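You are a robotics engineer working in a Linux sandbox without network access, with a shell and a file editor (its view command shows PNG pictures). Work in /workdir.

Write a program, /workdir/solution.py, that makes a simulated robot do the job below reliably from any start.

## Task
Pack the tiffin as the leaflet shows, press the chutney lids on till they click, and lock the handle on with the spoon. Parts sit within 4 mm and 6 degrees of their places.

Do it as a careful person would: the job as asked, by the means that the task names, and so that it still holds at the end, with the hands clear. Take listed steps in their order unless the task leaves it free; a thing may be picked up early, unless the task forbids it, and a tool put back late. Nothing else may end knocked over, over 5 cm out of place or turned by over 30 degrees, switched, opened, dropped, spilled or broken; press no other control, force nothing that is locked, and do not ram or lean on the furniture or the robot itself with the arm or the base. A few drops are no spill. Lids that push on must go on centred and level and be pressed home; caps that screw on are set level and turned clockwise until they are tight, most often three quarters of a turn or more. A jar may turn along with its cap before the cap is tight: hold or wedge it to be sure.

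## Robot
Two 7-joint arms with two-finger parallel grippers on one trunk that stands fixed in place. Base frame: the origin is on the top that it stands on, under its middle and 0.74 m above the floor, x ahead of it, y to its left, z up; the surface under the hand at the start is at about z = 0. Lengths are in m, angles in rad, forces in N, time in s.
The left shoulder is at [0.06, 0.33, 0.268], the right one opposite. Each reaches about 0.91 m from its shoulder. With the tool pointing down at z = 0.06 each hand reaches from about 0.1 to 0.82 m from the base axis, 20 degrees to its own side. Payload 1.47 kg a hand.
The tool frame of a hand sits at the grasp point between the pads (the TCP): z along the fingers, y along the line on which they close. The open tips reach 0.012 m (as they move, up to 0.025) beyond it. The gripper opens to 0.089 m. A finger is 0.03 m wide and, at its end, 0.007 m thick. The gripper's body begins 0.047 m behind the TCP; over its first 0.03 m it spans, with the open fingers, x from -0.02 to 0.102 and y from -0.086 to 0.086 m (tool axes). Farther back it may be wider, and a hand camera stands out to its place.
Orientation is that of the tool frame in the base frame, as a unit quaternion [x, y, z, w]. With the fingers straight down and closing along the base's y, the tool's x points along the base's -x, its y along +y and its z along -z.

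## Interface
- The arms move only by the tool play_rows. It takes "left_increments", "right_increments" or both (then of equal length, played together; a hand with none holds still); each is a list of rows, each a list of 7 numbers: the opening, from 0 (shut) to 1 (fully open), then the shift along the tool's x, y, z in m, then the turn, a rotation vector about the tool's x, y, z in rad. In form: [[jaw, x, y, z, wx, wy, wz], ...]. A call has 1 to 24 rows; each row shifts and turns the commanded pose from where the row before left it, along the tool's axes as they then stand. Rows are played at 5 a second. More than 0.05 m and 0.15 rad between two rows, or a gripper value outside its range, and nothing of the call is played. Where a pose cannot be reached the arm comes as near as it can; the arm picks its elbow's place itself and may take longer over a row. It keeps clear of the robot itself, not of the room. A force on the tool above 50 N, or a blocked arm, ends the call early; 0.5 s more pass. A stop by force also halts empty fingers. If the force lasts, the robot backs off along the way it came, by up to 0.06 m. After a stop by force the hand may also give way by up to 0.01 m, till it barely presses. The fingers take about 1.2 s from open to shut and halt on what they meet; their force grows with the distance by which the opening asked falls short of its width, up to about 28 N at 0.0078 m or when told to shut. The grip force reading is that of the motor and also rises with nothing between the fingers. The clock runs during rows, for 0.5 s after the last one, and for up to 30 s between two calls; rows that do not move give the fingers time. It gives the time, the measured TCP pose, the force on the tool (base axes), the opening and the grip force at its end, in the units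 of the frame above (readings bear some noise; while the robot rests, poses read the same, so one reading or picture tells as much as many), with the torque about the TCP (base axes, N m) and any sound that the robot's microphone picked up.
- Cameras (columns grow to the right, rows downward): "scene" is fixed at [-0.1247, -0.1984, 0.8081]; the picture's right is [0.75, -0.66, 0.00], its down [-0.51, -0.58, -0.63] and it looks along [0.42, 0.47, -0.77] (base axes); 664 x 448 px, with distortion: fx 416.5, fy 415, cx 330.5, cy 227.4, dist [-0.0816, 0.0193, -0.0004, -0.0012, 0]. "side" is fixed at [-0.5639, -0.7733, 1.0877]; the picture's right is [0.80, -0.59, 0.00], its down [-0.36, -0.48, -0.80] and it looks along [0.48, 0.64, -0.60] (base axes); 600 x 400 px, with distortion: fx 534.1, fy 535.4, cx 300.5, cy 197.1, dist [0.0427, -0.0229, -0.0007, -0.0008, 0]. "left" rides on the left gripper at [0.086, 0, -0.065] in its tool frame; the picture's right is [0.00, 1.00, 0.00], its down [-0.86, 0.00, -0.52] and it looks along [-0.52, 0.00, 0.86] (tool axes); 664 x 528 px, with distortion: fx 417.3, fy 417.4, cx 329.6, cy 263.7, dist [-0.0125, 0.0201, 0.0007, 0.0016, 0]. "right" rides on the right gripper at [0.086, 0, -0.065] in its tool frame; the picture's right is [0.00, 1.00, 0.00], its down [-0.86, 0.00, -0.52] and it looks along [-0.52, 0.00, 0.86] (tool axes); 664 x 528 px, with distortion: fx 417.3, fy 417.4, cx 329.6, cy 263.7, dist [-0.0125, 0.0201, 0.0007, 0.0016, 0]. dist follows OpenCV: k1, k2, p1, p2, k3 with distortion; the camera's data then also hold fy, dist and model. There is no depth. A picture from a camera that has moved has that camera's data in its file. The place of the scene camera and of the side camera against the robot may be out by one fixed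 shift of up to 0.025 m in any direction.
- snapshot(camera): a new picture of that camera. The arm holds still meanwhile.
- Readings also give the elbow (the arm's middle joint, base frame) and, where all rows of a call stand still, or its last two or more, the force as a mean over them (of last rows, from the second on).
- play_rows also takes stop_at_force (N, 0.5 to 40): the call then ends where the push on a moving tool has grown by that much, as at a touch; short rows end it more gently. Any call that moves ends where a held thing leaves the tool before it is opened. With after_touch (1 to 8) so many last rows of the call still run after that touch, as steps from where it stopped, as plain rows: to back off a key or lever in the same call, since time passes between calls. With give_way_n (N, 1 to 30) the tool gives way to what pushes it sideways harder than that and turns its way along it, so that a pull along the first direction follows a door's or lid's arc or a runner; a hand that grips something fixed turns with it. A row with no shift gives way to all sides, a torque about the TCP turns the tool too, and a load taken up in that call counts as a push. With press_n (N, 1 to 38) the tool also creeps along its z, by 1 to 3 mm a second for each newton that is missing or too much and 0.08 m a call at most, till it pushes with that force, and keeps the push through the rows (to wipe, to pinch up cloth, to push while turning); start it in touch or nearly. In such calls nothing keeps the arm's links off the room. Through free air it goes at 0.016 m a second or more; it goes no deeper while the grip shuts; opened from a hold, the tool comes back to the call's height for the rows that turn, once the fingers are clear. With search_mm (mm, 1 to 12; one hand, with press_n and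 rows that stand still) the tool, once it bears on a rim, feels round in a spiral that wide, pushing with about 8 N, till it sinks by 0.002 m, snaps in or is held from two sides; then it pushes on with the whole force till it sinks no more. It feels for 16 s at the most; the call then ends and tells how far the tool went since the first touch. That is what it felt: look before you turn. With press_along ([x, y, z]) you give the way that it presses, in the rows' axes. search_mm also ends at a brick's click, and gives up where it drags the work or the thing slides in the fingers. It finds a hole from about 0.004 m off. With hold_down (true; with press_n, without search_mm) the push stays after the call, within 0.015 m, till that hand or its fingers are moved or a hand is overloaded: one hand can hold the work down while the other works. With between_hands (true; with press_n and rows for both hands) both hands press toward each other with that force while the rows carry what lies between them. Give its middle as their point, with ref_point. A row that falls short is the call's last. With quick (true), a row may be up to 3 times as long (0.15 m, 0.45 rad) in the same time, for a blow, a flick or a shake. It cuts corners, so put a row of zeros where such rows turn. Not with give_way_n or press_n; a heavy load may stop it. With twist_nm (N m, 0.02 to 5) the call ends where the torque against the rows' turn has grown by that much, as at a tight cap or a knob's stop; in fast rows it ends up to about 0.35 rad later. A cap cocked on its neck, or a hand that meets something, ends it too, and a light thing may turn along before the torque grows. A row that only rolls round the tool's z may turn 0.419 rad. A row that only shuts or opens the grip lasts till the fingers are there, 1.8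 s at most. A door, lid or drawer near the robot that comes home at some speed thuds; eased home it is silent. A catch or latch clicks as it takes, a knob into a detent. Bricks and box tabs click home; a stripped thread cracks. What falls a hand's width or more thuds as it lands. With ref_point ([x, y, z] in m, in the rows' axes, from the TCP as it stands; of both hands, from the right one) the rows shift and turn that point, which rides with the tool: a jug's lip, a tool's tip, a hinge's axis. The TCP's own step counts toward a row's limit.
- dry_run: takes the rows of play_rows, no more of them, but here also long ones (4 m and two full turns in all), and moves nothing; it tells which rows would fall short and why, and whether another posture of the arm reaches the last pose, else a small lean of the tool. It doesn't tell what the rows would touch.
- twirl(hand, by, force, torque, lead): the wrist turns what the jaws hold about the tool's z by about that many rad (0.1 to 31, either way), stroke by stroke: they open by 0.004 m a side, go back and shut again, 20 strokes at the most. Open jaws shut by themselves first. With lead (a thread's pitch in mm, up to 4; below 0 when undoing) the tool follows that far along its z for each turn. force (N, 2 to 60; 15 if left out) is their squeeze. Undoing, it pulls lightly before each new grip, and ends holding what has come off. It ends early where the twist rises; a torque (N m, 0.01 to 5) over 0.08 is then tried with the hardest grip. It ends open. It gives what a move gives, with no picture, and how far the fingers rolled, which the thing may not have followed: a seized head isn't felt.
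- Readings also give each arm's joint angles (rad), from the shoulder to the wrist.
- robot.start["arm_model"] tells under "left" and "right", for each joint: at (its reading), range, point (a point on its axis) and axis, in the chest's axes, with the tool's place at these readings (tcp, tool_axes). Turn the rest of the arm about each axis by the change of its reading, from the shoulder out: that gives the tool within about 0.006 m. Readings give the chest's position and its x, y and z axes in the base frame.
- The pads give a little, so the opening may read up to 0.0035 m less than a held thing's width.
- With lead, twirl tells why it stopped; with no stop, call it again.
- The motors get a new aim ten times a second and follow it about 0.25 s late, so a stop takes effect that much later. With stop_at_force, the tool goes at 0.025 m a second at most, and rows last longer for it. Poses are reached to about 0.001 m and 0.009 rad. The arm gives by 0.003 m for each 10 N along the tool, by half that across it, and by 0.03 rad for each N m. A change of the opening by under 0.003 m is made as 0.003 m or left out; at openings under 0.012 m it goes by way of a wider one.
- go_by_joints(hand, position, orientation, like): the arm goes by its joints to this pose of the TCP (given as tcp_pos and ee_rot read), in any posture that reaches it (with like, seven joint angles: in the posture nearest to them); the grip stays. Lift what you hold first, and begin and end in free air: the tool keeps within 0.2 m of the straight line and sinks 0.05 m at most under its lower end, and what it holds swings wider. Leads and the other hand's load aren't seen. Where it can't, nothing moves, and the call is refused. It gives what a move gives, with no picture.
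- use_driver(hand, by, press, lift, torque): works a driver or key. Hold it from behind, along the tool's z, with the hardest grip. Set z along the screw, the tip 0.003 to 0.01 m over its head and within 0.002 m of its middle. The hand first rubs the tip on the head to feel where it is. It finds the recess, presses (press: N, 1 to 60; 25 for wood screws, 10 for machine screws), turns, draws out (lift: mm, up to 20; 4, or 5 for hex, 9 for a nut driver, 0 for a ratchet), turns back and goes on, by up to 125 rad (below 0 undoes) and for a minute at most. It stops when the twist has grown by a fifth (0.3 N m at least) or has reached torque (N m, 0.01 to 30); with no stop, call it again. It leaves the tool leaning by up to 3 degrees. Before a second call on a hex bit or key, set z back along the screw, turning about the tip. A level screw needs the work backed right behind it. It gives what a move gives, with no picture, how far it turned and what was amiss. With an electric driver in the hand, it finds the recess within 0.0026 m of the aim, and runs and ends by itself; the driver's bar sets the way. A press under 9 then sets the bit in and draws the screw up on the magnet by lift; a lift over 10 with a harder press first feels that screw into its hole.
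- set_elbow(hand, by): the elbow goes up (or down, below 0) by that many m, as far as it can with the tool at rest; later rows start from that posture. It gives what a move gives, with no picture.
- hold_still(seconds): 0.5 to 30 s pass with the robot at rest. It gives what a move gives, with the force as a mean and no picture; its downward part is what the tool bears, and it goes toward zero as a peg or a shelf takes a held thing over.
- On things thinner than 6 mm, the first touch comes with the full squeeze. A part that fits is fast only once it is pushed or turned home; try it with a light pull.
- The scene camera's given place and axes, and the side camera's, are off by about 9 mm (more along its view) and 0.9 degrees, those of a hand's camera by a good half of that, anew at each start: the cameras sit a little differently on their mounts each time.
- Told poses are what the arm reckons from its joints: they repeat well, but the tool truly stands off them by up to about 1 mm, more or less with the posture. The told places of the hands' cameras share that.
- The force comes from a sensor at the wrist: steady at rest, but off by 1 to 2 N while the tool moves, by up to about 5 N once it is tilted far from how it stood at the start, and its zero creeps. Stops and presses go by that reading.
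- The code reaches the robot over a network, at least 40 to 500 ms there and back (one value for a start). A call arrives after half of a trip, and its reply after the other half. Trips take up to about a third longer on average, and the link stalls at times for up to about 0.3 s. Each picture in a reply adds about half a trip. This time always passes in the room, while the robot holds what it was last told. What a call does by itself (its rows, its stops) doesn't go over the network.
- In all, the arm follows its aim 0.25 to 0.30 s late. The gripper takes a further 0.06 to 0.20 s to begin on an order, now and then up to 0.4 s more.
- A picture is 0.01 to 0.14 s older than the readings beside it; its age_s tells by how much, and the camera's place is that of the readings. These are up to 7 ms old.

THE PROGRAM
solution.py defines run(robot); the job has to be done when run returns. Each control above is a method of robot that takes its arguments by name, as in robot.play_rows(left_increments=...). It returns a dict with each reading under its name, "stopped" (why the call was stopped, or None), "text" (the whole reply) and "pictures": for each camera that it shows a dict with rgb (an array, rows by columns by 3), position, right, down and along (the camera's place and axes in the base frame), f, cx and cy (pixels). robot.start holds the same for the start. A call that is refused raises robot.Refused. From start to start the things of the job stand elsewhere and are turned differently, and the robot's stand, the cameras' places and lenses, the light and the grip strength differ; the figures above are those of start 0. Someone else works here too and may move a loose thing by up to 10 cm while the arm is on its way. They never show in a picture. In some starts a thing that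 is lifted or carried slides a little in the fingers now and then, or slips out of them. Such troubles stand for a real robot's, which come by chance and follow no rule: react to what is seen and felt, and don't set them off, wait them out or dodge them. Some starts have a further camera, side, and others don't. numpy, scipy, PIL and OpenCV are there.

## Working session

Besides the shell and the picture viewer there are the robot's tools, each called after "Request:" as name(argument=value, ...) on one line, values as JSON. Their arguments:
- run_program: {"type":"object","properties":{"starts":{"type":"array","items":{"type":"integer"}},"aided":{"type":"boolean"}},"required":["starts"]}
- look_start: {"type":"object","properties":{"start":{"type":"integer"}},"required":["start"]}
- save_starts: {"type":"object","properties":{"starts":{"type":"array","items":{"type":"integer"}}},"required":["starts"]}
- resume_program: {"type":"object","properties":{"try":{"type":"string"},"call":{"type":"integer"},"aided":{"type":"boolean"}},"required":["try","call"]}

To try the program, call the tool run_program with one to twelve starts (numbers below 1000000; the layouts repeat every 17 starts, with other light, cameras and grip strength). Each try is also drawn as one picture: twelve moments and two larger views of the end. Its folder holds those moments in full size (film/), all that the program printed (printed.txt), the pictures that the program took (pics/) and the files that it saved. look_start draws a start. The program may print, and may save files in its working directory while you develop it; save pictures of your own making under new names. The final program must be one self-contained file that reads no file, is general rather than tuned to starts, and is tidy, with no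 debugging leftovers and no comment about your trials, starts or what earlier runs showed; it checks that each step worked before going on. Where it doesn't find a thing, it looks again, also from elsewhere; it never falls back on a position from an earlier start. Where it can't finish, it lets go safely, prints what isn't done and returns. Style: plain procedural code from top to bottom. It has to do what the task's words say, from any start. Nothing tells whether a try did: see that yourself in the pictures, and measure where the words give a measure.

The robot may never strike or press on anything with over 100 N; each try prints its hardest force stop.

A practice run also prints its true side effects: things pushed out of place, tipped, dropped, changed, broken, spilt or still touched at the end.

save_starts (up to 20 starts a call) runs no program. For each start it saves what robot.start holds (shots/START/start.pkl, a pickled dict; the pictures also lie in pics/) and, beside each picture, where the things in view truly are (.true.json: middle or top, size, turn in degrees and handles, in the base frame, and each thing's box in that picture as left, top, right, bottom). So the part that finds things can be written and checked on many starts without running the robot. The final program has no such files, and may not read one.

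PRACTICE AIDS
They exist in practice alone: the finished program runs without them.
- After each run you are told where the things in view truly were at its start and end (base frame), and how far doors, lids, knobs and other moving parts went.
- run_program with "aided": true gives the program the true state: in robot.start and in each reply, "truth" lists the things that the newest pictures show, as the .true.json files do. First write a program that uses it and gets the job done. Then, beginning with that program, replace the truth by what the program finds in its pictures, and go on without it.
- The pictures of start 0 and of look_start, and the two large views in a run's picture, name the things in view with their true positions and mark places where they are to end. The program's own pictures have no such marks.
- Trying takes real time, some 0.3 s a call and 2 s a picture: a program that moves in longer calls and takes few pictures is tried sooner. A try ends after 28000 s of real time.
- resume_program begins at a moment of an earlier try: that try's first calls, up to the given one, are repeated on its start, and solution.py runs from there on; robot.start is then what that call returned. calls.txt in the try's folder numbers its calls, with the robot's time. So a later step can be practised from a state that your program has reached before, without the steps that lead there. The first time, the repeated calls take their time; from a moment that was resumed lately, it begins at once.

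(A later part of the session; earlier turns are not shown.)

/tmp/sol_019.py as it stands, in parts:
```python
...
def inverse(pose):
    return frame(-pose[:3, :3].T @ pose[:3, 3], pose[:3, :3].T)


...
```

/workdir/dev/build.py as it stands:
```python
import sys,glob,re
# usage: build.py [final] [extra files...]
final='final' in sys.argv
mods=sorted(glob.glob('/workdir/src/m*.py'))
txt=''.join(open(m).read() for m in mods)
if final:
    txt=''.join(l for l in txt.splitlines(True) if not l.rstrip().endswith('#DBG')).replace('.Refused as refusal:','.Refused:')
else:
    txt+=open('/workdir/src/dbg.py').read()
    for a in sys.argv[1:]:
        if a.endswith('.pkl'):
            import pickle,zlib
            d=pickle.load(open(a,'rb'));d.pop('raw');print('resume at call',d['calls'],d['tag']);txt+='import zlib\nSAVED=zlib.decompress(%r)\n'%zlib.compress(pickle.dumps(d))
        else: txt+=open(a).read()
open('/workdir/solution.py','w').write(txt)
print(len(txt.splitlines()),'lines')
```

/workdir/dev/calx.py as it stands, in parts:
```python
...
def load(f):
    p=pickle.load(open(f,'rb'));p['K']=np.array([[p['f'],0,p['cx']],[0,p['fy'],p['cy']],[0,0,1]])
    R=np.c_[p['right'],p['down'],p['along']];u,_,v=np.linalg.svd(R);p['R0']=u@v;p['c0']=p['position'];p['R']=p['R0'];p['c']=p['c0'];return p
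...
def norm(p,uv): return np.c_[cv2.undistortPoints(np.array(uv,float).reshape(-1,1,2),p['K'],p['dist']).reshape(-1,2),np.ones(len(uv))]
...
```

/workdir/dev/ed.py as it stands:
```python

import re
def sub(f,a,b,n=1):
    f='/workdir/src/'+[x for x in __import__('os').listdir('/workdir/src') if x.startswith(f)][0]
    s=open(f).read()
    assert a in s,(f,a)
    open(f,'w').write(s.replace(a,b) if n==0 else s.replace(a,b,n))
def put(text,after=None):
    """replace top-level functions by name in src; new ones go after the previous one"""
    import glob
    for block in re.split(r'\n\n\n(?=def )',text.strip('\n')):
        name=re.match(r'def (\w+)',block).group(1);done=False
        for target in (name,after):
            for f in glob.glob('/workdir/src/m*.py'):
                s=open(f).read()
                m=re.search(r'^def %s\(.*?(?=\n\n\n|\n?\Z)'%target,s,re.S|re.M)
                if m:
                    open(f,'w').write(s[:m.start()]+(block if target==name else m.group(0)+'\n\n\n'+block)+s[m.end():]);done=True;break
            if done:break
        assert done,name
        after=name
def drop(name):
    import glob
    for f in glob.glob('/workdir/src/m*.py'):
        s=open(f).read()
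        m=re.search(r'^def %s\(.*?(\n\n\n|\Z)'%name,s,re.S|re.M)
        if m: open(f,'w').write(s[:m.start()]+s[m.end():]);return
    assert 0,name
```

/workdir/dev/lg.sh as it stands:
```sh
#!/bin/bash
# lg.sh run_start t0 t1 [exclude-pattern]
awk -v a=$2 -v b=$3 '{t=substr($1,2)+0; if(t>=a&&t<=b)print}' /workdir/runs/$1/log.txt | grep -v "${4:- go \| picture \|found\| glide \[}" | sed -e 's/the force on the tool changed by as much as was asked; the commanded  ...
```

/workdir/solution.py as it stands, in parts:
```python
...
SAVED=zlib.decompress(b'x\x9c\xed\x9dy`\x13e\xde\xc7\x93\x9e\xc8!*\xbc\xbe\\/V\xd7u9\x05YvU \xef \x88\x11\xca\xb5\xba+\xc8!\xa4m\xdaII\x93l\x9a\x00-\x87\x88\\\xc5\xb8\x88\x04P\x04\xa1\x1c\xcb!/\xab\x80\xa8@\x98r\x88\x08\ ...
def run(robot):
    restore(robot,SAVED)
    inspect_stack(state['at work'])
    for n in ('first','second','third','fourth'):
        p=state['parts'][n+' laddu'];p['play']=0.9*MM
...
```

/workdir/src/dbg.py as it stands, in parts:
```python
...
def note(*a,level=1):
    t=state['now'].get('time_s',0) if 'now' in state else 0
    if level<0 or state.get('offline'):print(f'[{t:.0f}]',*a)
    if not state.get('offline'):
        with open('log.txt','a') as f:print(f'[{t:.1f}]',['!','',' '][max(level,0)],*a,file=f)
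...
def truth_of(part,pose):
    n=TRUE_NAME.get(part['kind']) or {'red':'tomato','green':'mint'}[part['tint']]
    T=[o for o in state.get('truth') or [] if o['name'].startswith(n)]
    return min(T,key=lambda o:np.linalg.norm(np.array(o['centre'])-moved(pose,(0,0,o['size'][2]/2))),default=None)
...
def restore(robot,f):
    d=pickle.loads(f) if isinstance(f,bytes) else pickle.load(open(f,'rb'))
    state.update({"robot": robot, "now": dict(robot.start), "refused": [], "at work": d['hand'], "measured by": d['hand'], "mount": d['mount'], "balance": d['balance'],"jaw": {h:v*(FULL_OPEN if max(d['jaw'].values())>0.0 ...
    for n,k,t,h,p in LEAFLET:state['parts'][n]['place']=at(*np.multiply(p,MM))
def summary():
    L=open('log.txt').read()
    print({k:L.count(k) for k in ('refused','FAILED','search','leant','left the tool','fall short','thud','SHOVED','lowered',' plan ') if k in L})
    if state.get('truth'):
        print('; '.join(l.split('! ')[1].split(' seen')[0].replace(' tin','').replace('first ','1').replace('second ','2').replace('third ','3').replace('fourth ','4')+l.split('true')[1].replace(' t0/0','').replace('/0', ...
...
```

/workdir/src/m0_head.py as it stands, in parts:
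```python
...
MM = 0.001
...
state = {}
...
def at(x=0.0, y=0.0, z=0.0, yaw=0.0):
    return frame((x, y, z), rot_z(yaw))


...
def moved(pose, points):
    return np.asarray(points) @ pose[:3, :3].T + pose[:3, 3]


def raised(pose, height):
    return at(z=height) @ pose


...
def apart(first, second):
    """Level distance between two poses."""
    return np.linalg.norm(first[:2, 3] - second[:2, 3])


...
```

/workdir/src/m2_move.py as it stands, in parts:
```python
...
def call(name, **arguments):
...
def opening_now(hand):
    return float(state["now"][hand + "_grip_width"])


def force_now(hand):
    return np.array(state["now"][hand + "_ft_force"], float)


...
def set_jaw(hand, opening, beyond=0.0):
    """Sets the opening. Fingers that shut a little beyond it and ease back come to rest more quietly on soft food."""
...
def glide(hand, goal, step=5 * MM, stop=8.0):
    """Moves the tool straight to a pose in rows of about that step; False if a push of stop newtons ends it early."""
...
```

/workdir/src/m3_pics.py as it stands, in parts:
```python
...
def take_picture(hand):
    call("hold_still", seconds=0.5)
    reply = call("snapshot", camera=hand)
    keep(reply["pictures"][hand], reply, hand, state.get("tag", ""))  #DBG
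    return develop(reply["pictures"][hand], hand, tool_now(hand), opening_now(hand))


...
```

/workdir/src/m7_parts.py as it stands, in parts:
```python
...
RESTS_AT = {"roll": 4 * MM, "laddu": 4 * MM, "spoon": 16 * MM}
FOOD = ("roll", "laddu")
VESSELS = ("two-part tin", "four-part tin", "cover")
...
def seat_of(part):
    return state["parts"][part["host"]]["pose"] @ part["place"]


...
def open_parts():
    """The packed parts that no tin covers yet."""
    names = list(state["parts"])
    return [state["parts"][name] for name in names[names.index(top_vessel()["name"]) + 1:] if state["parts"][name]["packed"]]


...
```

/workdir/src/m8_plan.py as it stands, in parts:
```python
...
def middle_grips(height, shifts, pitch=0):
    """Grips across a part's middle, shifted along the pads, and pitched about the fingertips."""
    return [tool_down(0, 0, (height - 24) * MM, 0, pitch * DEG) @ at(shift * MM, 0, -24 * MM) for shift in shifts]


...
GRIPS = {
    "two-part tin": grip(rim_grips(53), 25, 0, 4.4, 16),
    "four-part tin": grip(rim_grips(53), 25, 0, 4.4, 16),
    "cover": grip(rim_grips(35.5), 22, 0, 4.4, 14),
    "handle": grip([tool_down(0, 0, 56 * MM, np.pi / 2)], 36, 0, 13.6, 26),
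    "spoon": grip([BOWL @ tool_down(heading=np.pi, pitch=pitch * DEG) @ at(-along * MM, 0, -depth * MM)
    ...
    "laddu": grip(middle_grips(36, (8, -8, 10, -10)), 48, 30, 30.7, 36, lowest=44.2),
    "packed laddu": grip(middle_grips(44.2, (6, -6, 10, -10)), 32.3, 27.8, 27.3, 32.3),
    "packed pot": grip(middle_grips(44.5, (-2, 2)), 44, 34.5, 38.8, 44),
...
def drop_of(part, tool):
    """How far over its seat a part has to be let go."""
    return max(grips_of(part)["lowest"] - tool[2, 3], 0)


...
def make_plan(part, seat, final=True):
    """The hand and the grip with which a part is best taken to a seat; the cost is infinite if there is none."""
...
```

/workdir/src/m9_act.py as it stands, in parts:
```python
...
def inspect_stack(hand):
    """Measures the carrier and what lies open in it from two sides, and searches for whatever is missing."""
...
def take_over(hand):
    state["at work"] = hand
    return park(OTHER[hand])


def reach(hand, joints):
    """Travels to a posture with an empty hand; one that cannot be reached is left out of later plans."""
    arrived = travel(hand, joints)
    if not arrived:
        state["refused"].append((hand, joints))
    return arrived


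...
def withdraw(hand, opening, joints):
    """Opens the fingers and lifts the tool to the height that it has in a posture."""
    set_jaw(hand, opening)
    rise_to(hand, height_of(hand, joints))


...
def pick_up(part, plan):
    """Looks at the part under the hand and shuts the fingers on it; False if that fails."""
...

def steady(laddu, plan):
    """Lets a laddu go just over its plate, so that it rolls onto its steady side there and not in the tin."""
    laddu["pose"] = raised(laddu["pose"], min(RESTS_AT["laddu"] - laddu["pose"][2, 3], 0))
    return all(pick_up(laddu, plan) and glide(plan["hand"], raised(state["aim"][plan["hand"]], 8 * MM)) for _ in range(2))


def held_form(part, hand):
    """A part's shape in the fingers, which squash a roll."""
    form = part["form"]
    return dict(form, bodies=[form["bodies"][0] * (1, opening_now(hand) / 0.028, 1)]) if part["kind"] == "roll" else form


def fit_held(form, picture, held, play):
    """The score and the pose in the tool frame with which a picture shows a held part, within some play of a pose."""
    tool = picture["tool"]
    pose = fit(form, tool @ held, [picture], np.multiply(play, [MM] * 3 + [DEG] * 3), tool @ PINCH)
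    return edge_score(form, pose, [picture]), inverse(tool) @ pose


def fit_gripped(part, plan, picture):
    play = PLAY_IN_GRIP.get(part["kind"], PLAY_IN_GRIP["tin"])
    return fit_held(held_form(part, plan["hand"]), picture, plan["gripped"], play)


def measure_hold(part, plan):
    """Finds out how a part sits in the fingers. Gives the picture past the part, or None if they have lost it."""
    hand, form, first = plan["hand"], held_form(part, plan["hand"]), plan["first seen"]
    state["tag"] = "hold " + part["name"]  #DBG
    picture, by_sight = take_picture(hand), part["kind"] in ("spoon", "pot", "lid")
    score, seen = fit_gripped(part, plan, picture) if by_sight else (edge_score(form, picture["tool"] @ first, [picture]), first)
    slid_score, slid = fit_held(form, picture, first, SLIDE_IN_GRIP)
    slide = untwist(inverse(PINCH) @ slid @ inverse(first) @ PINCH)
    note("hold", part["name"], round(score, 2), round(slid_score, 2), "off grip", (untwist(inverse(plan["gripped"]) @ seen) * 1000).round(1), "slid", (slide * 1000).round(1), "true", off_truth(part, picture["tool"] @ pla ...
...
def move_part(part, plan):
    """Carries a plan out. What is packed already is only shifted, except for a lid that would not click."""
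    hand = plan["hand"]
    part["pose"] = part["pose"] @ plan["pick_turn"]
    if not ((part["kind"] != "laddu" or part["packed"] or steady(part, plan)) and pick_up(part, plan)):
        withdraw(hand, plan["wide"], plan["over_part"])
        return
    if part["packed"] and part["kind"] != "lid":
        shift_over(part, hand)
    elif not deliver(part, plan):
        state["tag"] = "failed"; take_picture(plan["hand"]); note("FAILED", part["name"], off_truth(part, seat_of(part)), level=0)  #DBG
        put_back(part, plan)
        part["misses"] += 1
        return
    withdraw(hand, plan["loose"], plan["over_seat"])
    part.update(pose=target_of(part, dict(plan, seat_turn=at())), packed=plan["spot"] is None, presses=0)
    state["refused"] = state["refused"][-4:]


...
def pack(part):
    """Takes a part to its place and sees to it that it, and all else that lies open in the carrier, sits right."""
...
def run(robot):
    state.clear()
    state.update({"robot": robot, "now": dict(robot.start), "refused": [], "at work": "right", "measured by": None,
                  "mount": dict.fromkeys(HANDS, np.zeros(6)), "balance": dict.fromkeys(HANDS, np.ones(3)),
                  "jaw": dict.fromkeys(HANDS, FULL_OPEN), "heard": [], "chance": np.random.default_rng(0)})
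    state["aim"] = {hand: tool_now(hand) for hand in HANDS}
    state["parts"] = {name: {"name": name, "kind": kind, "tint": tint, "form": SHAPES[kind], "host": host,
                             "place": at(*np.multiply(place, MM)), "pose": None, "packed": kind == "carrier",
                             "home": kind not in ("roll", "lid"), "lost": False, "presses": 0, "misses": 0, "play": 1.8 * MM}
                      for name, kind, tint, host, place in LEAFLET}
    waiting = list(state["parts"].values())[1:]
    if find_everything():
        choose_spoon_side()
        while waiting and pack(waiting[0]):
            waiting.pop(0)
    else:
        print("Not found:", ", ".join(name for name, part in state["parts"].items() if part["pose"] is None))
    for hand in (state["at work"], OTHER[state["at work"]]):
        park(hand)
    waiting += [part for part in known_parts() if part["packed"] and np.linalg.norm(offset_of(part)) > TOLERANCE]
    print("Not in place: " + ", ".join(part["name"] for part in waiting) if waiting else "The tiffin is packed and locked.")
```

```bash
cd /workdir && grep -H "laddu" runs/*/log.txt | grep -o "^runs/[0-9]*_start[0-9]*\|hold [a-z]* laddu\| seen \| t[0-9]*/" | awk '/^runs/{r=$0;k="";next} /hold/{k="hold";next} /seen/{k="seen";next} {if(k!="")c[k" "$1]++} END{for(i in c)print i,c[i]}' | sort | tr '\n' ';'; echo; grep -l "laddu" runs/*/log.txt | head -30 | tr '\n' ' '; grep -n -A8 '"laddu"' src/m4_shapes.py | head -30; cat dev/t_lad2.py dev/t_lad3.py | cut -c1-260 | head -40
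```

```text
hold t0/ 21;hold t1/ 11;hold t128/ 2;hold t2/ 6;hold t29/ 2;hold t3/ 2;hold t31/ 2;hold t32/ 4;hold t33/ 4;hold t34/ 60;hold t35/ 78;hold t39/ 6;hold t58/ 2;seen t0/ 1;seen t12/ 1;seen t13/ 1;seen t130/ 1;seen t137/ 3;seen t14/ 2;seen t15/ 1;seen t16/ 3;seen t18/ 1;seen t21/ 4;seen t25/ 1;seen t29/ 1;seen t30/ 1;seen t32/ 3;seen t33/ 1;seen t34/ 1;seen t35/ 208;seen t39/ 17;seen t84/ 2;
runs/012_start12/log.txt runs/012_start17/log.txt runs/012_start23/log.txt runs/012_start26/log.txt runs/014_start17/log.txt runs/014_start23/log.txt runs/014_start26/log.txt runs/014_start30/log.txt runs/015_start17/log.txt runs/015_start18/log.txt runs/015_start19/log.txt runs/015_start20/log.txt runs/015_start21/log.txt runs/015_start22/log.txt runs/018_start17/log.txt runs/018_start18/log.txt runs/018_start19/log.txt runs/018_start20/log.txt runs/018_start21/log.txt runs/018_start22/log.txt runs/019_start17/log.txt runs/019_start18/log.txt runs/019_start19/log.txt runs/019_start20/log.txt runs/019_start21/log.txt runs/019_start22/log.txt runs/023_start17/log.txt runs/023_start18/log.txt runs/023_start19/log.txt runs/023_start20/log.txt 77:    "laddu": shape(14.5, [(0, 0, 17, 30)], [ring(9, 14.5)],
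78-                   bodies=[np.vstack([ring(16.1 * np.cos(angle), 14.5 + 15 * np.sin(angle))[::2]
79-                                      for angle in np.linspace(-1.45, 1.45, 17)])]),
80-    "pot": shape(28, [(0, 0, 20, 28)], [ring(13, 28)], edges=[ring(20, 28)], details=[ring(18.4, 28)],
81-                 bodies=[np.vstack([ring(18.8, 0), ring(20, 28)])]),
82-    "lid": shape(9, [(0, 0, 23, 10)], [ring(15, 10)], edges=[ring(21.7, 10)],
83-                 bodies=[np.vstack([ring(22.7, 0), ring(22.8, 9), ring(21.7, 10)])]),
84-}
85-TINTS = {"steel": (0.345, 0.335, 0.045, 0.03), "yellow": (0.47, 0.363, 0.04, 0.022), "orange": (0.55, 0.33, 0.045, 0.03),
exec(open('dev/off.py').read())
import re
kind=sys.argv[1]
for d in sys.argv[2:]:
    L=[(int(m.group(1)),m.group(2)) for m in (re.search(r'picture (\d+) \w+ (.*)',l) for l in open(d+'/log.txt')) if m];out=[]
    for i,(n,t) in enumerate(L[:-2]):
        if t.startswith('hold') and kind in t and L[i+1][1]=='inspect':
            r=[]
            for k in (n-2,n-1,n):
                p=loadp(f'{d}/p{k:03d}.pkl',True);T=p['tool'];state['now'][p['d']['hand']+'_grip_width']=p['d']['opening']
                o=min([o for o in p['d']['truth'] if kind in o['name']],key=lambda o:np.linalg.norm(np.array(o['centre'])-moved(T,(0,0,0.02))))
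                c=moved(inverse(T),o['centre'])
                part=state['parts'][t[5:]]
                if k==n-2:nom=moved(inverse(T),part['pose'][:3,3])[0];held=at(nom,0,0)@inverse(tool_down(z=0.036))
                s,h=fit_held(held_form(part,p['d']['hand']),p,held,PLAY_IN_GRIP[kind])
                r.append((c[0]-nom,c[0]-moved(h,(0,0,0.0145))[0],c[2]-moved(h,(0,0,0.0145))[2]))
            r=np.array(r)*1000;out.append(f'nom {r[:,0].mean():.1f} sight {r[:,1].mean():.1f} z {r[:,2].mean():.1f}')
    print(d[-2:],' | '.join(out))
exec(open('dev/off.py').read())
import re
S=[]
for d in sys.argv[1:]:
    L=[(int(m.group(1)),m.group(2)) for m in (re.search(r'picture (\d+) \w+ (.*)',l) for l in open(d+'/log.txt')) if m]
    for i,(n,t) in enumerate(L[:-2]):
        if t.startswith('hold') and 'laddu' in t and L[i+1][1]=='inspect':
            p=loadp(f'{d}/p{n-3:03d}.pkl',True)
            o=min([o for o in p['d']['truth'] if o['name']=='laddu'],key=lambda o:np.linalg.norm(np.array(o['centre'])-moved(p['tool'],(0,0,0.08))))
            P=[loadp(f'{d}/p{k:03d}.pkl',True) for k in (n+1,n+2)];part=state['parts'][t[5:]]
            q=min([o for o in P[0]['d']['truth'] if o['name']=='laddu'],key=lambda o:np.linalg.norm(np.array(o['centre'])-part['pose'][:3,3]))
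            S.append((d[-2:],p,o,p['d']['parts'][t[5:]]['pose'],past_the_stack(part,P),q,part['pose']))
print('z of pick pose',np.array([s[3][2,3] for s in S])*1000,[s[2]['centre'][2] for s in S][:8])
for zc,rx,rz in ((14.5,16.1,15),(13.6,16,15.4),(13.6,15.6,15.2),(13,15.8,15.3)):
    form=shape(14.5,[(0,0,17,30)],[ring(9,14.5)],bodies=[np.vstack([ring(rx*np.cos(a),zc+rz*np.sin(a))[::2] for a in np.linspace(-1.45,1.45,17)])])
    E=[]
    for s,p,o,pose,V,q,qp in S:
        pose=pose.copy();pose[2,3]=0.004
        f=fit(form,pose,[p],level_spread(form,3*MM));g=fit(form,qp,V,level_spread(form,3*MM))
        E.append([*(p['tool'][:3,:3].T@(np.array(o['centre'])-f[:3,3]))[:2]*1000,edge_score(form,f,[p]),*(np.array(q['centre'])-g[:3,3])[:2]*1000,edge_score(form,g,V)])
    E=np.array(E);print(zc,rx,rz,E.mean(0).round(2),E.std(0).round(2),E[:,0].reshape(-1,4).mean(1).round(1))
```

```bash
cd /workdir && for d in 012_start12 012_start17 014_start17 015_start18 018_start19 019_start20; do echo "== $d"; grep -E "laddu" runs/$d/log.txt | grep -E "hold|seen|lowered|drop" | grep -v picture | grep "first\|second" | sed -e 's/  */ /g' | cut -c1-170 | head -7; done; grep -n '"laddu"' src_bak*/m8_plan.py | cut -c1-170 | head; ls runs/012_start12 | head -5; ls runs/012_start12/*.py 2>/dev/null
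```

```text
== 012_start12
== 012_start17
== 014_start17
== 015_start18
== 018_start19
== 019_start20
[1126.3] hold first laddu 0.64 off grip [-1.1 0.8 1.3 0. -0. 0. ] true [-0.8 -0.4 -1.8] y0.0 t0/0 0.0317
[1126.3] track upper tin 0.87 moved [ 0.2 0.6 -0. -0. 0. -4.3] true [-0.5 -0.6 -0. ] y0.4 t0/0 hold first laddu
[1131.7] hold first laddu 0.68 off grip [-1.4 1.2 0.4 -0. -0. 0. ] true [-0.5 -0.4 -1.9] y0.0 t0/0 0.0317
[1131.7] track upper tin 0.75 moved [-0.3 -0.1 0. -0. 0. 1.9] true [-0.2 -0.5 -0. ] y0.3 t0/0 hold first laddu
[1137.2] lowered first laddu 0 -0.5 [ 0. 0.5 -0.6]
[1154.3] ! first laddu r seen [ 1.3 -4.9 0.9] true [-0.1 -5.1 -1.5] y0.0 t29/0
[1197.0] ! first laddu r seen [ 1.7 -1.9 0.1] true [ 0.1 -2.1 -1.5] y0.0 t35/0
src_bak1/m8_plan.py:33:    "laddu": grip(middle_grips(38, (8, -8, 10, -10)) + middle_grips(44.2, (8, -8)), 46, 28, 31.6, 35.5, lowest=44.2),
src_bak2/m8_plan.py:34:    "laddu": grip(middle_grips(37, (8, -8, 10, -10)), 46, 29.6, 31.2, 35.5, lowest=44.2),
src_bak2/m8_plan.py:101:        if part["packed"] and part["kind"] == "laddu":
src_bak3/m8_plan.py:34:    "laddu": grip(middle_grips(38, (8, -8, 10, -10)), 48, 29.6, 31.2, 35.5, lowest=44.2),
src_bak3/m8_plan.py:43:PLAY_IN_GRIP = {"tin": (2, 1, 1, 1, 2, 1), "laddu": (2, 1, 1, 0, 0, 0), "roll": (2, 1, 1, 0, 2, 1), "pot": (2, 1, 0.7, 0.3, 1, 0),
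src_bak3/m8_plan.py:107:        if part["packed"] and part["kind"] == "laddu":
src_bak4/m8_plan.py:34:    "laddu": grip(middle_grips(36, (8, -8, 10, -10)), 48, 30, 30.7, 36, lowest=44.2),
src_bak4/m8_plan.py:43:PLAY_IN_GRIP = {"tin": (2, 1, 1, 1, 2, 1), "laddu": (2, 1, 1, 0, 0, 0), "roll": (2, 1, 1, 0, 2, 1), "pot": (2, 1, 0.7, 0.3, 1, 0),
src_bak4/m8_plan.py:108:        if part["packed"] and part["kind"] == "laddu":
calls.txt
film
film.png
log.txt
p000.pkl
runs/012_start12/solution.py
```

```bash
cd /workdir && cat > dev/x.py <<'EOF'
def run(robot):
    restore(robot,SAVED)
    for n,height,lift,drop in (('first',36,8,0),('second',36,0,0),('third',43.5,8,0),('fourth',36,8,1.5)):
        part=state['parts'][n+' laddu']
        GRIPS['laddu']['tools']=middle_grips(height,(0,0)) 
        GRIPS['laddu']['tools']=middle_grips(height,(8,-8))
        plan=make_plan(part,seat_of(part));hand=plan['hand'];take_over(hand);set_jaw(hand,plan['wide']);reach(hand,plan['over_part'])
        part["pose"] = part["pose"] @ plan["pick_turn"]
        part['pose'][2,3]=0.004
        def show(t):
            o=truth_of(part,part['pose']);print(n,t,o['centre'],o['yaw'],o['tilt'],round(opening_now(hand)*1000,1),state['now'][hand+'_grasp_force'])
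        print(pick_up(part,plan));show('gripped');low=state['aim'][hand]
        if lift:
            glide(hand,raised(low,lift*MM),2*MM);show('lifted')
            glide(hand,raised(low,drop*MM),0.7*MM,2);show('down')
        set_jaw(hand,36*MM);show('open')
        call('hold_still',seconds=5);take_picture(hand);show('wait')
        withdraw(hand,plan['wide'],plan['over_part']);call('hold_still',seconds=10);take_picture(hand);show('end')
EOF
python3 dev/build.py runs/042_start42/p098.pkl dev/x.py
```

```text
resume at call 605 inspect
1921 lines
```

Request:
resume_program(try="042_start42", call=605, aided=true)

```text
start 42: the program ran to its end; ended at 1535 s after 87 calls; force stops 0; side effects: none; picture: runs/048_start42/film.png
truly, at the start (base frame, m): tiffin carrier middle [0.279, 0.103, 0.09], turned 179.0 degrees; two-part tiffin tin middle [0.216, 0.269, 0.025], turned 24.0 degrees; two-part tiffin tin middle [0.318, 0.476, 0.025], turned 31.0 degrees; four-part tiffin tin middle [0.511, 0.455, 0.025], turned 4.0 degrees; shallow tiffin cover middle [0.434, 0.219, 0.009], turned -95.0 degrees; carrying handle middle [0.447, 0.069, 0.025], turned 2.0 degrees; locking spoon middle [0.432, -0.176, 0.019], turned -75.0 degrees; cheela roll middle [0.299, -0.033, 0.015], turned -2.0 degrees; cheela roll middle [0.299, -0.093, 0.015], turned 3.0 degrees; laddu middle [0.268, -0.152, 0.019], turned 90.0 degrees; laddu middle [0.268, -0.214, 0.019], turned 160.0 degrees; laddu middle [0.33, -0.152, 0.019], turned -130.0 degrees; laddu middle [0.33, -0.214, 0.019], turned -60.0 degrees; mint chutney pot middle [0.463, -0.018, 0.014], turned 101.0 degrees; tomato chutney pot middle [0.114, -0.112, 0.014], turned 87.0 degrees; chutney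 pot lid middle [0.555, -0.243, 0.005], turned -139.0 degrees
truly, at the end (base frame, m): tiffin carrier middle [0.279, 0.104, 0.09], turned 179.0 degrees; two-part tiffin tin middle [0.279, 0.104, 0.029], turned -2.0 degrees; two-part tiffin tin middle [0.278, 0.105, 0.073], turned 179.0 degrees; four-part tiffin tin middle [0.278, 0.104, 0.117], turned -1.0 degrees; shallow tiffin cover middle [0.434, 0.219, 0.009], turned -95.0 degrees; carrying handle middle [0.447, 0.069, 0.025], turned 2.0 degrees; locking spoon middle [0.432, -0.176, 0.019], turned -75.0 degrees; laddu middle [0.26, -0.156, 0.018], turned 94.0 degrees; laddu middle [0.269, -0.222, 0.018], turned 168.0 degrees; laddu middle [0.33, -0.152, 0.019], turned -130.0 degrees; laddu middle [0.335, -0.207, 0.018], turned -57.0 degrees; melamine tray middle [0.299, -0.121, 0.006], turned -90.0 degrees; spoon rest middle [0.432, -0.176, 0.008], turned -75.0 degrees; catching bowl middle [0.294, -0.416, 0.027], turned 90.0 degrees; grating disc middle [0.464, -0.416, 0.013], turned -90.0 degrees; chute cover middle [0.304, -0.876, 0.027], turned -90.0 degrees
True
first gripped [0.33, -0.214, 0.019] -61.0 0 31.6 5.0
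first lifted [0.33, -0.214, 0.027] -61.0 0 31.6 5.1
first down [0.33, -0.214, 0.02] -61.0 0 31.6 5.2
first open [0.33, -0.214, 0.019] -61.0 0 36.0 0.0
first wait [0.33, -0.214, 0.019] -61.0 0 36.0 0.1
first end [0.33, -0.214, 0.019] -61.0 0 48.0 0.1
True
second gripped [0.268, -0.152, 0.019] 90.0 0 32.4 6.3
second open [0.268, -0.152, 0.019] 90.0 0 36.0 0.0
second wait [0.268, -0.152, 0.019] 90.0 0 36.0 0.1
second end [0.268, -0.152, 0.019] 90.0 0 48.0 0.1
True
third gripped [0.33, -0.152, 0.019] -130.0 0 28.8 1.8
third lifted [0.33, -0.151, 0.027] -130.0 0 28.8 1.6
third down [0.33, -0.152, 0.02] -130.0 0 28.8 1.9
third open [0.33, -0.152, 0.019] -130.0 0 35.6 0.1
third wait [0.33, -0.152, 0.019] -130.0 0 35.6 0.1
third end [0.33, -0.152, 0.019] -130.0 0 47.6 0.1
True
fourth gripped [0.268, -0.213, 0.019] 160.0 0 31.6 5.0
fourth lifted [0.268, -0.213, 0.027] 160.0 0 31.6 4.7
fourth down [0.268, -0.213, 0.021] 160.0 0 31.6 4.3
fourth open [0.269, -0.215, 0.019] 161.0 10 36.4 0.1
fourth wait [0.269, -0.216, 0.019] 162.0 12 36.4 0.2
fourth end [0.269, -0.222, 0.018] 168.0 35 48.4 0.0
```

```bash
cd /workdir; ls runs/047_start42 | grep -v "^p[0-9]*.pkl"; grep -il "dent\b\|dented" runs/*/*.txt runs/*/*.json 2>/dev/null | head; python3 - <<'EOF'
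import glob,re
for f in sorted(glob.glob('runs/0[1-4]*/log.txt')):
    L=open(f).read().splitlines();cur='';F=[]
    for l in L:
        m=re.search(r' plan (\w+ \w+)',l)
        if m:cur=m.group(1)
        m=re.search(r' grip ([\d.]+) ([\d.]+) ([\d.]+)',l)
        if m and 'laddu' in cur:F.append(float(m.group(3)))
    if F and max(F)>7.5:print(f[5:-8],max(F),end='; ')
EOF
```

```text
calls.txt
film
film.png
log.txt
pics
printed.txt
solution.py
023_start18 11.9; 025_start22 10.4; 039_start21 8.0; 039_start22 8.8; 039_start27 9.0; 039_start31 8.1; 042_start35 7.7; 042_start36 8.6; 042_start40 9.0; 042_start41 7.9; 042_start43 8.5; 042_start45 9.0; 
```

```bash
cd /workdir && python3 dev/t_lad.py runs/047_start42 runs/042_start{35,36,40,41,43,45} | sed 's/  */ /g'; dev/lg.sh 047_start42 1380 1600 | grep -E "track (upper|carrier)" | head -12
```

```text
42 l inhand [-7. -1. 22.] aim err [ 1. -1.] fall [1. 2.] tilt 35 34 35 yaw 347 347 346 31.6
42 l inhand [-10. -0. 22.] aim err [-2. -0.] fall [0. 1.] tilt 35 35 35 yaw 322 322 321 31.2
42 l inhand [-10. 1. 22.] aim err [-1. 1.] fall [-3. -0.] tilt 39 39 35 yaw 169 169 167 31.6
42 l inhand [-10. 1. 22.] aim err [0. 0.] fall [ 1. -1.] tilt 35 35 35 yaw 158 158 157 30.4
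35 l inhand [-9. 0. 24.] aim err [-0. -0.] fall [-0. 2.] tilt 35 34 35 yaw 183 182 182 32.0
35 l inhand [-8. -0. 22.] aim err [-1. -0.] fall [-1. -1.] tilt 35 34 35 yaw 256 257 258 31.5
35 l inhand [-10. 1. 23.] aim err [-0. 1.] fall [0. 2.] tilt 35 34 35 yaw 188 188 188 32.4
35 l inhand [-10. 0. 23.] aim err [-3. 1.] fall [0. 1.] tilt 35 35 35 yaw 87 86 85 32.4
36 l inhand [-7. -1. 22.] aim err [ 1. -1.] fall [1. 2.] tilt 35 35 35 yaw 348 348 346 31.6
36 l inhand [-7. 0. 23.] aim err [1. 1.] fall [0. 1.] tilt 35 34 35 yaw 78 77 78 31.6
36 l inhand [-8. 0. 22.] aim err [0. 0.] fall [0. 3.] tilt 35 35 35 yaw 192 192 192 32.4
36 l inhand [-11. -0. 23.] aim err [-1. -0.] fall [-1. 3.] tilt 35 34 35 yaw 65 66 68 32.8
40 l inhand [-9. 0. 24.] aim err [-1. 0.] fall [0. 2.] tilt 35 34 35 yaw 193 192 192 32.0
40 r inhand [-9. -1. 22.] aim err [-1. -2.] fall [-2. 3.] tilt 35 34 39 yaw 349 348 346 31.6
40 l inhand [-9. 0. 24.] aim err [-1. 0.] fall [0. 2.] tilt 35 32 35 yaw 193 192 193 32.0
40 l inhand [-10. -0. 23.] aim err [-1. -0.] fall [-2. 2.] tilt 35 34 35 yaw 97 98 99 32.4
41 l inhand [-10. 0. 24.] aim err [-2. 0.] fall [ 2. -2.] tilt 35 35 35 yaw 243 244 245 32.7
41 l inhand [-11. -1. 23.] aim err [-1. -0.] fall [1. 1.] tilt 35 34 35 yaw 78 79 79 31.5
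41 r inhand [-10. 1. 22.] aim err [-0. 0.] fall [2. 0.] tilt 35 34 35 yaw 157 156 157 30.4
41 l inhand [-9. 1. 24.] aim err [-1. 1.] fall [0. 1.] tilt 35 34 35 yaw 183 182 182 31.9
43 l inhand [-7. 0. 23.] aim err [1. 0.] fall [ 0. -3.] tilt 35 35 35 yaw 248 248 250 32.4
43 l inhand [-8. 0. 24.] aim err [0. 0.] fall [0. 1.] tilt 35 35 35 yaw 192 192 192 32.0
43 l inhand [ 6. -0. 21.] aim err [-2. -0.] fall [-0. -1.] tilt 35 33 35 yaw 259 258 258 31.7
43 l inhand [10. 0. 23.] aim err [-0. 0.] fall [ 2. -0.] tilt 35 35 35 yaw 155 154 154 30.4
45 l inhand [-10. 0. 23.] aim err [-3. 1.] fall [0. 2.] tilt 35 34 35 yaw 193 193 193 31.9
45 l inhand [-10. -0. 23.] aim err [-2. -0.] fall [-0. -1.] tilt 35 33 35 yaw 258 258 259 31.5
45 l inhand [-9. 1. 23.] aim err [-2. 1.] fall [0. 1.] tilt 35 34 35 yaw 92 92 93 32.3
45 l inhand [-13. 0. 22.] aim err [-3. 0.] fall [-0. 2.] tilt 35 34 35 yaw 71 71 73 31.9
[1385.6] track upper tin 0.76 moved [ 0.1 0. -0. -0. 0. -1.5] true [ 0.5 -0.7 0.1] y0.1 t0/0 hold first laddu
[1391.1] track upper tin 0.63 moved [-0.1 0.1 0. 0. 0. -1.5] true [ 0.6 -0.8 0.1] y0.2 t0/0 hold first laddu
[1415.3] track carrier 0.75 moved [-0.2 0.1 0.1 0. -0. -1.8] true [ 0.5 -0.4 0.8] y0.3 t0/0 inspect
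[1415.3] track upper tin 0.89 moved [-0. -0.2 0.1 0. 0. 3.5] true [ 0.7 -0.8 -0. ] y0.1 t0/0 inspect
[1459.7] track carrier 0.74 moved [ 0.2 -0.2 0. 0. -0. -0.1] true [ 0.3 -0.2 0.8] y0.3 t0/0 inspect
[1459.7] track upper tin 0.9 moved [-0. 0. -0.1 -0. 0. 2.3] true [ 0.6 -0.6 0.1] y-0.1 t0/0 inspect
[1543.7] track upper tin 0.89 moved [-0.2 0.1 0. -0. -0. -2.1] true [ 0.8 -0.7 0.1] y0.1 t0/0 hold second laddu
[1549.3] track upper tin 0.79 moved [ 0.2 0. 0. 0. -0. -0.1] true [ 0.6 -0.7 0.1] y0.1 t0/0 hold second laddu
[1573.7] track carrier 0.75 moved [-0. 0.2 -0. 0. 0. 2.2] true [ 0.4 -0.4 0.8] y0.2 t0/0 inspect
[1573.7] track upper tin 0.91 moved [-0.1 -0.1 -0.1 -0. 0. 0.9] true [ 0.7 -0.8 0.2] y-0.1 t0/0 inspect
```

```bash
cd /workdir && cat > dev/t_lad4.py <<'EOF'
exec(open('dev/off.py').read())
import re
A=[]
for d in sys.argv[1:]:
    lines=open(d+'/log.txt').read().splitlines()
    L=[(int(m.group(1)),m.group(2),k) for k,m in ((k,re.search(r'picture (\d+) \w+ (.*)',l)) for k,l in enumerate(lines)) if m]
    for i,(n,t,k) in enumerate(L[:-2]):
        if t.startswith('hold') and 'laddu' in t and L[i+1][1]=='inspect':
            a=pickle.load(open(f'{d}/p{n:03d}.pkl','rb'));b=pickle.load(open(f'{d}/p{n+1:03d}.pkl','rb'))
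            T=a['tool'];near=lambda tr,p,nm='laddu':min([o for o in tr if o['name'].startswith(nm)],key=lambda o:np.linalg.norm(np.array(o['centre'])-p))
            o=near(a['truth'],moved(T,(0,0,0.02)));q=near(b['truth'],np.array(o['centre']))
            part=a['parts'][t[5:]];tin=a['parts']['upper tin']['pose'].copy();tin[:2,3]=near(b['truth'],tin[:3,3],'four')['centre'][:2];seat=tin@part['place'];R=T[:3,:3].T
            mv=[np.array(re.search(r'moved \[(.*?)\]',l).group(1).split(),float)[:2]*(-1,1) for l in lines[:k] if 'track '+t[5:] in l and 'pick' in l][-3:]
            og=[np.array(re.search(r'off grip \[(.*?)\]',l).group(1).split(),float)[:3]*(-1,1,1) for l in lines[:k+3] if ' hold '+t[5:] in l and 'off grip' in l][-1]
            e=(R@(np.array(q['centre'])-seat[:3,3])*1000)[:2]
            print(d[-2:],'2nd',mv[1],'3rd',mv[2],'sight',og,'end',e.round(1));A.append([*mv[2],*og,*e])
A=np.array(A);print('end',A[:,5:].mean(0),A[:,5:].std(0));r=A[:,5:]-A[:,:2];print('less roll',r.mean(0),r.std(0));r=r[:,0]-A[:,2];print('less sight',r.mean(),r.std())
X=np.c_[A[:,0],A[:,2],A[:,4],np.ones(len(A))];w=np.linalg.lstsq(X,A[:,5],rcond=None)[0];print(w,(A[:,5]-X@w).std())
EOF
python3 dev/t_lad4.py runs/047_start42 runs/042_start{35,36,40,41,43,45} | sed 's/  */ /g'
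```

```text
42 2nd [0.1 0.5] 3rd [-0. -8.1] sight [ 2. -1.1 1.5] end [1.5 1.9]
42 2nd [ 4.7 -10.7] 3rd [-0. 1.1] sight [ 1.5 -0.3 1.4] end [-1.6 -0.2]
42 2nd [3.8 9.1] 3rd [ 1.4 -0.7] sight [2.7 0.3 1.9] end [-4.7 -0.8]
42 2nd [1.9 8. ] 3rd [-0.5 -0.4] sight [1.9 0.7 1.1] end [1.6 0.2]
35 2nd [ 9. 10.9] 3rd [-3.1 4. ] sight [1.3 1.1 1.1] end [-1.3 1.8]
35 2nd [-0.4 0.9] 3rd [-1.5 0.4] sight [2.5 0.6 1.5] end [-1. -0.8]
35 2nd [0.1 3.6] 3rd [0.4 2.9] sight [2.1 1.2 0.9] end [0. 2.9]
35 2nd [-9.3 6.1] 3rd [-0.2 2.1] sight [0.6 0.5 0.8] end [-3. 2.2]
36 2nd [-0.2 -6.9] 3rd [1.5 1.5] sight [ 2.4 -0.4 1.3] end [2.1 1.1]
36 2nd [-0.4 -0.9] 3rd [-9.3 2.1] sight [ 3.8 -0.5 1.8] end [-0.1 2.3]
36 2nd [6.7 9.7] 3rd [-0.3 2.5] sight [1.5 0.8 1.4] end [-0.2 3.8]
36 2nd [-8.7 2.4] 3rd [1.4 2.4] sight [ 2.4 -0.1 2.2] end [-1.3 2.5]
40 2nd [6.6 9.8] 3rd [-0.1 2.6] sight [ 1.6 0.8 -0.4] end [-0.7 2.4]
40 2nd [ 0. -7.] 3rd [ 1.8 -0.2] sight [ 0.9 -0.8 1.2] end [-4.1 1.2]
40 2nd [ 6.8 10.4] 3rd [0.1 3. ] sight [1.8 1.3 0.3] end [-0.1 2.5]
40 2nd [-0.5 2.7] 3rd [-0.3 3.8] sight [ 0.7 0.7 -0.9] end [-3.1 2. ]
41 2nd [ 1.4 -2.1] 3rd [-0.1 -2.3] sight [2.4 0.4 1.4] end [-0.7 -1.7]
41 2nd [-9.7 2.5] 3rd [0.9 1.5] sight [ 2.3 -0.6 0.9] end [0.3 0.9]
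41 2nd [-0.1 1.4] 3rd [0.5 1.3] sight [1. 2. 0.3] end [2.6 1.1]
41 2nd [0.3 2.3] 3rd [0.1 2.8] sight [1.5 0.7 1. ] end [-1.2 2.1]
43 2nd [10. 0.4] 3rd [ 0.5 -2.8] sight [ 3.3 -0.1 1.9] end [ 1.4 -2.5]
43 2nd [-0.3 1.6] 3rd [0.3 2. ] sight [1.9 0.7 1.4] end [-0.1 2.5]
43 2nd [0.1 0.1] 3rd [-0.8 -0. ] sight [0.9 0.5 1.4] end [-2. -1.8]
43 2nd [1.7 0.8] 3rd [2.1 0.8] sight [1.5 1.5 1.1] end [1.3 0.8]
45 2nd [0.5 2.9] 3rd [-0.3 3.4] sight [1.3 1.4 0.6] end [-2.2 3.8]
45 2nd [ 0.1 -1.4] 3rd [-0.3 -1.4] sight [1.9 0.4 0.9] end [-3.1 -2.2]
45 2nd [0.3 3.3] 3rd [-0.5 3.3] sight [2. 0.8 0.6] end [-2.8 2. ]
45 2nd [-0.5 2.7] 3rd [-0.3 2.6] sight [2.8 0.2 1.6] end [-2.4 3.1]
end [-0.8875 1.1782] [1.867 1.7425]
less roll [-0.6518 0.0996] [2.7645 2.0885]
less sight -2.526776585949622 2.5450976248298955
[ 0.0903 0.8619 -0.3625 -2.0913] 1.7984861434009012
```

```bash
cd /workdir && cat > /tmp/e.py <<'EOF'
exec(open('dev/ed.py').read())
put('''
def steady(laddu, plan):
    """Picks a laddu up, having let it go just over its plate a few times first.

    So it rolls onto its steady side there and not in the tin, and it shows to which side it settles when let go.
    """
    hand = plan["hand"]
    laddu["pose"] = raised(laddu["pose"], min(RESTS_AT["laddu"] - laddu["pose"][2, 3], 0))
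    for releases in range(7):
        before = laddu["pose"]
        if releases:
            glide(hand, raised(state["aim"][hand], drop_of(laddu, plan["tool"])))
        if not pick_up(laddu, plan):
            return False
        if releases >= 3 and apart(before, laddu["pose"]) < 4.3 * MM:
            plan["seat_turn"] = plan["seat_turn"] @ at(y=-0.85 * (inverse(before) @ laddu["pose"])[1, 3])
            break
    return True


def squeeze(part, plan):
    """Shuts the fingers, on food no further than it takes to bear; False if they are not on the part then."""
    hand, soft = plan["hand"], part["kind"] in FOOD
    for notch in np.arange(5) + min(part["misses"], 2) if soft else [0]:
        set_jaw(hand, plan["loose"])
        set_jaw(hand, plan["tight"] - 0.8 * MM * notch, MM * soft)
        note("grip", state["jaw"][hand], opening_now(hand), state["now"][hand + "_grasp_force"], force_now(hand))  #DBG
        held_open = part["kind"] == "roll" or opening_now(hand) - state["jaw"][hand] > 0.5 * MM
        if held_open and state["now"][hand + "_grasp_force"] > (1 if part["kind"] == "roll" else 2.8):
            return abs(opening_now(hand) - plan["width"]) < 3 * MM
    return False
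''')
sub('m9','''    if not ((part["kind"] != "laddu" or part["packed"] or steady(part, plan)) and pick_up(part, plan)):''','''    if not (steady if part["kind"] == "laddu" and not part["packed"] else pick_up)(part, plan):''')
sub('m8','32.3, 27.8, 27.3, 32.3','32.3, 27, 27, 32.3')
EOF
python3 /tmp/e.py; cat > dev/x.py <<'EOF'
def run(robot):
    restore(robot,SAVED)
    inspect_stack(state['at work'])
    for n in ('first','second','third','fourth'):
        p=state['parts'][n+' laddu'];p['play']=1.0*MM
        print(n,pack(p));p['play']=2*MM
    summary()
EOF
python3 dev/build.py runs/042_start42/p098.pkl dev/x.py; grep -n "picture\| seen" runs/042_start45/log.txt | grep -B3 -A1 "upper tin.*seen"
```

```text
resume at call 605 inspect
1924 lines
721:[1264.6]   picture 96 left hold upper tin
737:[1300.4]   picture 97 left inspect
740:[1306.6]   picture 98 left inspect
743:[1306.6] ! upper tin l seen [-0.2 -1.1 -0.1] true [ 0.1 -1.   0. ] y0.0 t0/0
750:[1327.1]   picture 99 left pick first laddu
```

Request:
resume_program(try="042_start42", call=605, aided=true)

```text
start 42: the program ran to its end; ended at 2203 s after 476 calls; force stops 0; side effects: none; picture: runs/049_start42/film.png
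truly, at the start (base frame, m): tiffin carrier middle [0.279, 0.103, 0.09], turned 179.0 degrees; two-part tiffin tin middle [0.216, 0.269, 0.025], turned 24.0 degrees; two-part tiffin tin middle [0.318, 0.476, 0.025], turned 31.0 degrees; four-part tiffin tin middle [0.511, 0.455, 0.025], turned 4.0 degrees; shallow tiffin cover middle [0.434, 0.219, 0.009], turned -95.0 degrees; carrying handle middle [0.447, 0.069, 0.025], turned 2.0 degrees; locking spoon middle [0.432, -0.176, 0.019], turned -75.0 degrees; cheela roll middle [0.299, -0.033, 0.015], turned -2.0 degrees; cheela roll middle [0.299, -0.093, 0.015], turned 3.0 degrees; laddu middle [0.268, -0.152, 0.019], turned 90.0 degrees; laddu middle [0.268, -0.214, 0.019], turned 160.0 degrees; laddu middle [0.33, -0.152, 0.019], turned -130.0 degrees; laddu middle [0.33, -0.214, 0.019], turned -60.0 degrees; mint chutney pot middle [0.463, -0.018, 0.014], turned 101.0 degrees; tomato chutney pot middle [0.114, -0.112, 0.014], turned 87.0 degrees; chutney pot lid middle [0.555, -0.243, 0.005], turned -139.0 degrees
truly, at the end (base frame, m): tiffin carrier middle [0.279, 0.104, 0.09], turned 179.0 degrees; two-part tiffin tin middle [0.279, 0.104, 0.029], turned -2.0 degrees; two-part tiffin tin middle [0.278, 0.105, 0.073], turned 179.0 degrees; four-part tiffin tin middle [0.278, 0.104, 0.117], turned -1.0 degrees; shallow tiffin cover middle [0.434, 0.219, 0.009], turned -95.0 degrees; carrying handle middle [0.447, 0.069, 0.025], turned 2.0 degrees; locking spoon middle [0.432, -0.176, 0.019], turned -75.0 degrees; laddu middle [0.257, 0.083, 0.112], turned -14.0 degrees; laddu middle [0.3, 0.083, 0.112], turned -34.0 degrees; laddu middle [0.254, 0.127, 0.112], turned 156.0 degrees; laddu middle [0.299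, 0.126, 0.112], turned -161.0 degrees; melamine tray middle [0.299, -0.121, 0.006], turned -90.0 degrees; chute cover middle [0.304, -0.876, 0.027], turned -90.0 degrees; tiffin leaflet middle [0.643, 0.114, 0.133], turned -90.0 degrees; spoon rest middle [0.432, -0.176, 0.008], turned -75.0 degrees; crank middle [0.429, -0.932, 0.014], turned -90.0 degrees
first True
second True
third True
fourth True
{'left the tool': 1, 'lowered': 4, ' plan ': 13}
1laddu l [-2.4 -0.7 -1.5] t35; 1laddu l [-2.4 -0.7 -1.5] t35; 1laddu l [-1.4 -0.6 -1.5] t35; 2laddu l [-2.6 0.6 -1.5] t35; 2laddu l [-1.6 0.6 -1.5] t35; 3laddu l [-1.4 0.6 -1.5] t37; 4laddu l [-2.6 1.3 -1.5] t35; 4laddu l [-0.6 1.4 -1.5] t35; 3laddu l [-3.4 0.6 -1.5] t35; 4laddu l [-0.7 2.4 -1.5] t35; 2laddu l [ 0.4 1.6 -1.5] t35; 3laddu l [-3.4 -0.4 -1.5] t35; 1laddu l [-2.4 0.3 -1.5] t35
```

```bash
cd /workdir && dev/lg.sh 049_start42 0 9000 | grep -E "seen|SHOVED|stop \[|grip 0.02[0-8]" | cut -c1-150 | head -50
```

```text
[1432.5] ! first laddu l seen [-1.2 -0.4] true [-2.4 -0.7 -1.5] y0.0 t35/0
[1454.4] grip 0.027 0.0276 3.0 [0.3 0.4 1.8]
[1458.5] glide stop [ 0.3 -0.4 0.9] [-0.3 0.3 0.2]
[1474.9] ! first laddu l seen [-1.5 -0. ] true [-2.4 -0.7 -1.5] y0.0 t35/0
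[1494.9] grip 0.027 0.0268 2.4 [0.1 0.6 0.4]
[1498.6] grip 0.0262 0.0268 5.7 [-0.1 0.5 0.4]
[1519.7] ! first laddu l seen [-0.5 -0.8] true [-1.4 -0.6 -1.5] y0.0 t35/0
[1649.2] ! second laddu l seen [-1.4 0.1] true [-2.6 0.6 -1.5] y0.0 t35/0
[1668.2] grip 0.027 0.0272 1.8 [0.4 0. 1. ]
[1671.7] grip 0.0262 0.0268 3.2 [0.2 0.1 1.6]
[1675.9] glide stop [ 0.2 -0. 0.5] [-0.3 0.6 0.3]
[1692.0] ! second laddu l seen [-0.9 0.6] true [-1.6 0.6 -1.5] y0.0 t35/0
[1817.2] ! third laddu l seen [-0. 0.5] true [-1.4 0.6 -1.5] y0.0 t37/0
[1957.2] ! fourth laddu l seen [-1.7 0.3] true [-2.6 1.3 -1.5] y0.0 t35/0
[1975.6] grip 0.027 0.0276 2.9 [0.3 0. 0.2]
[1999.8] ! fourth laddu l seen [-0.3 0.9] true [-0.6 1.4 -1.5] y0.0 t35/0
[2016.7] grip 0.027 0.0276 2.6 [0.3 0.4 0.8]
[2020.0] grip 0.0262 0.0272 4.1 [0.3 0.6 0.6]
[2021.5] glide stop [-0.2 0.1 -0.3] [0.1 0.3 0. ]
[2040.8] ! third laddu l seen [-2.3 0.7] true [-3.4 0.6 -1.5] y0.0 t35/0
[2057.9] grip 0.027 0.0276 3.6 [0.2 0.2 0.4]
[2078.3] ! fourth laddu l seen [-0.6 1.3] true [-0.7 2.4 -1.5] y0.0 t35/0
[2095.6] grip 0.027 0.0272 2.6 [0.6 0.4 0.3]
[2098.9] grip 0.0262 0.0272 4.1 [0.4 0.5 0.1]
[2119.4] ! second laddu l seen [0.3 0.7] true [ 0.4 1.6 -1.5] y0.0 t35/0
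[2136.2] grip 0.027 0.0272 2.2 [0.2 0.4 0.3]
[2139.5] grip 0.0262 0.0272 4.3 [0.2 0.5 0.3]
[2143.9] glide stop [ 0.2 -0.5 0.7] [-0.2 0.5 0.7]
[2160.2] ! third laddu l seen [-2.2 0.1] true [-3.4 -0.4 -1.5] y0.0 t35/0
[2180.9] grip 0.027 0.0276 4.1 [0. 0.3 1.5]
[2185.2] glide stop [-0.6 0.6 1.2] [0. 0.1 0.5]
[2202.1] ! first laddu l seen [-1. 0.3] true [-2.4 0.3 -1.5] y0.0 t35/0
```

```bash
cd /workdir && cat > /tmp/e.py <<'EOF'
exec(open('dev/ed.py').read())
put('''
def goal_of(part):
    """Where a part is to lie: on its seat, corrected halfway for how its tin sits in the carrier."""
    host = state["parts"][part["host"]]
    return at(*(seat_of(host) - host["pose"])[:2, 3] / 2 * (host["kind"] in VESSELS)) @ seat_of(part)


def landing_of(part):
    """Where a part is let go: at its goal, but a roll further out, which leaves room for a finger by the divider."""
    return seat_of(part) @ at(y=np.sign(part["place"][1, 3]) * 3.2 * MM) if part["kind"] == "roll" else goal_of(part)


def offset_of(part):
    """The level way from a packed part to its goal; for a lid, that of its pot."""
    part = state["parts"][part["host"]] if part["kind"] == "lid" else part
    return (goal_of(part) - part["pose"])[:2, 3]
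''',after='seat_of')
put('''
def settle():
    """Gives the laddus time to roll on before the cover hides them, and sets them right if they do."""
    for _ in range(4):
        last = open_parts()[-1]
        for _ in range(3):
            call("hold_still", seconds=30)
        if not inspect_stack(state["at work"]):
            return False
        if all(map(is_seated, open_parts())):
            break
        if not pack(last):
            return False
    return True
''',after='pack')
sub('m9','''        while waiting and pack(waiting[0]):''','''        while waiting and (waiting[0]["kind"] != "cover" or settle()) and pack(waiting[0]):''')
EOF
python3 /tmp/e.py; grep -n "def goal_of\|def landing_of\|def offset_of\|def seat_of" src/m7_parts.py; python3 dev/build.py; rm -rf src_bak5; cp -r src src_bak5
```

```text
102:def seat_of(part):
106:def goal_of(part):
112:def landing_of(part):
117:def offset_of(part):
1935 lines
```

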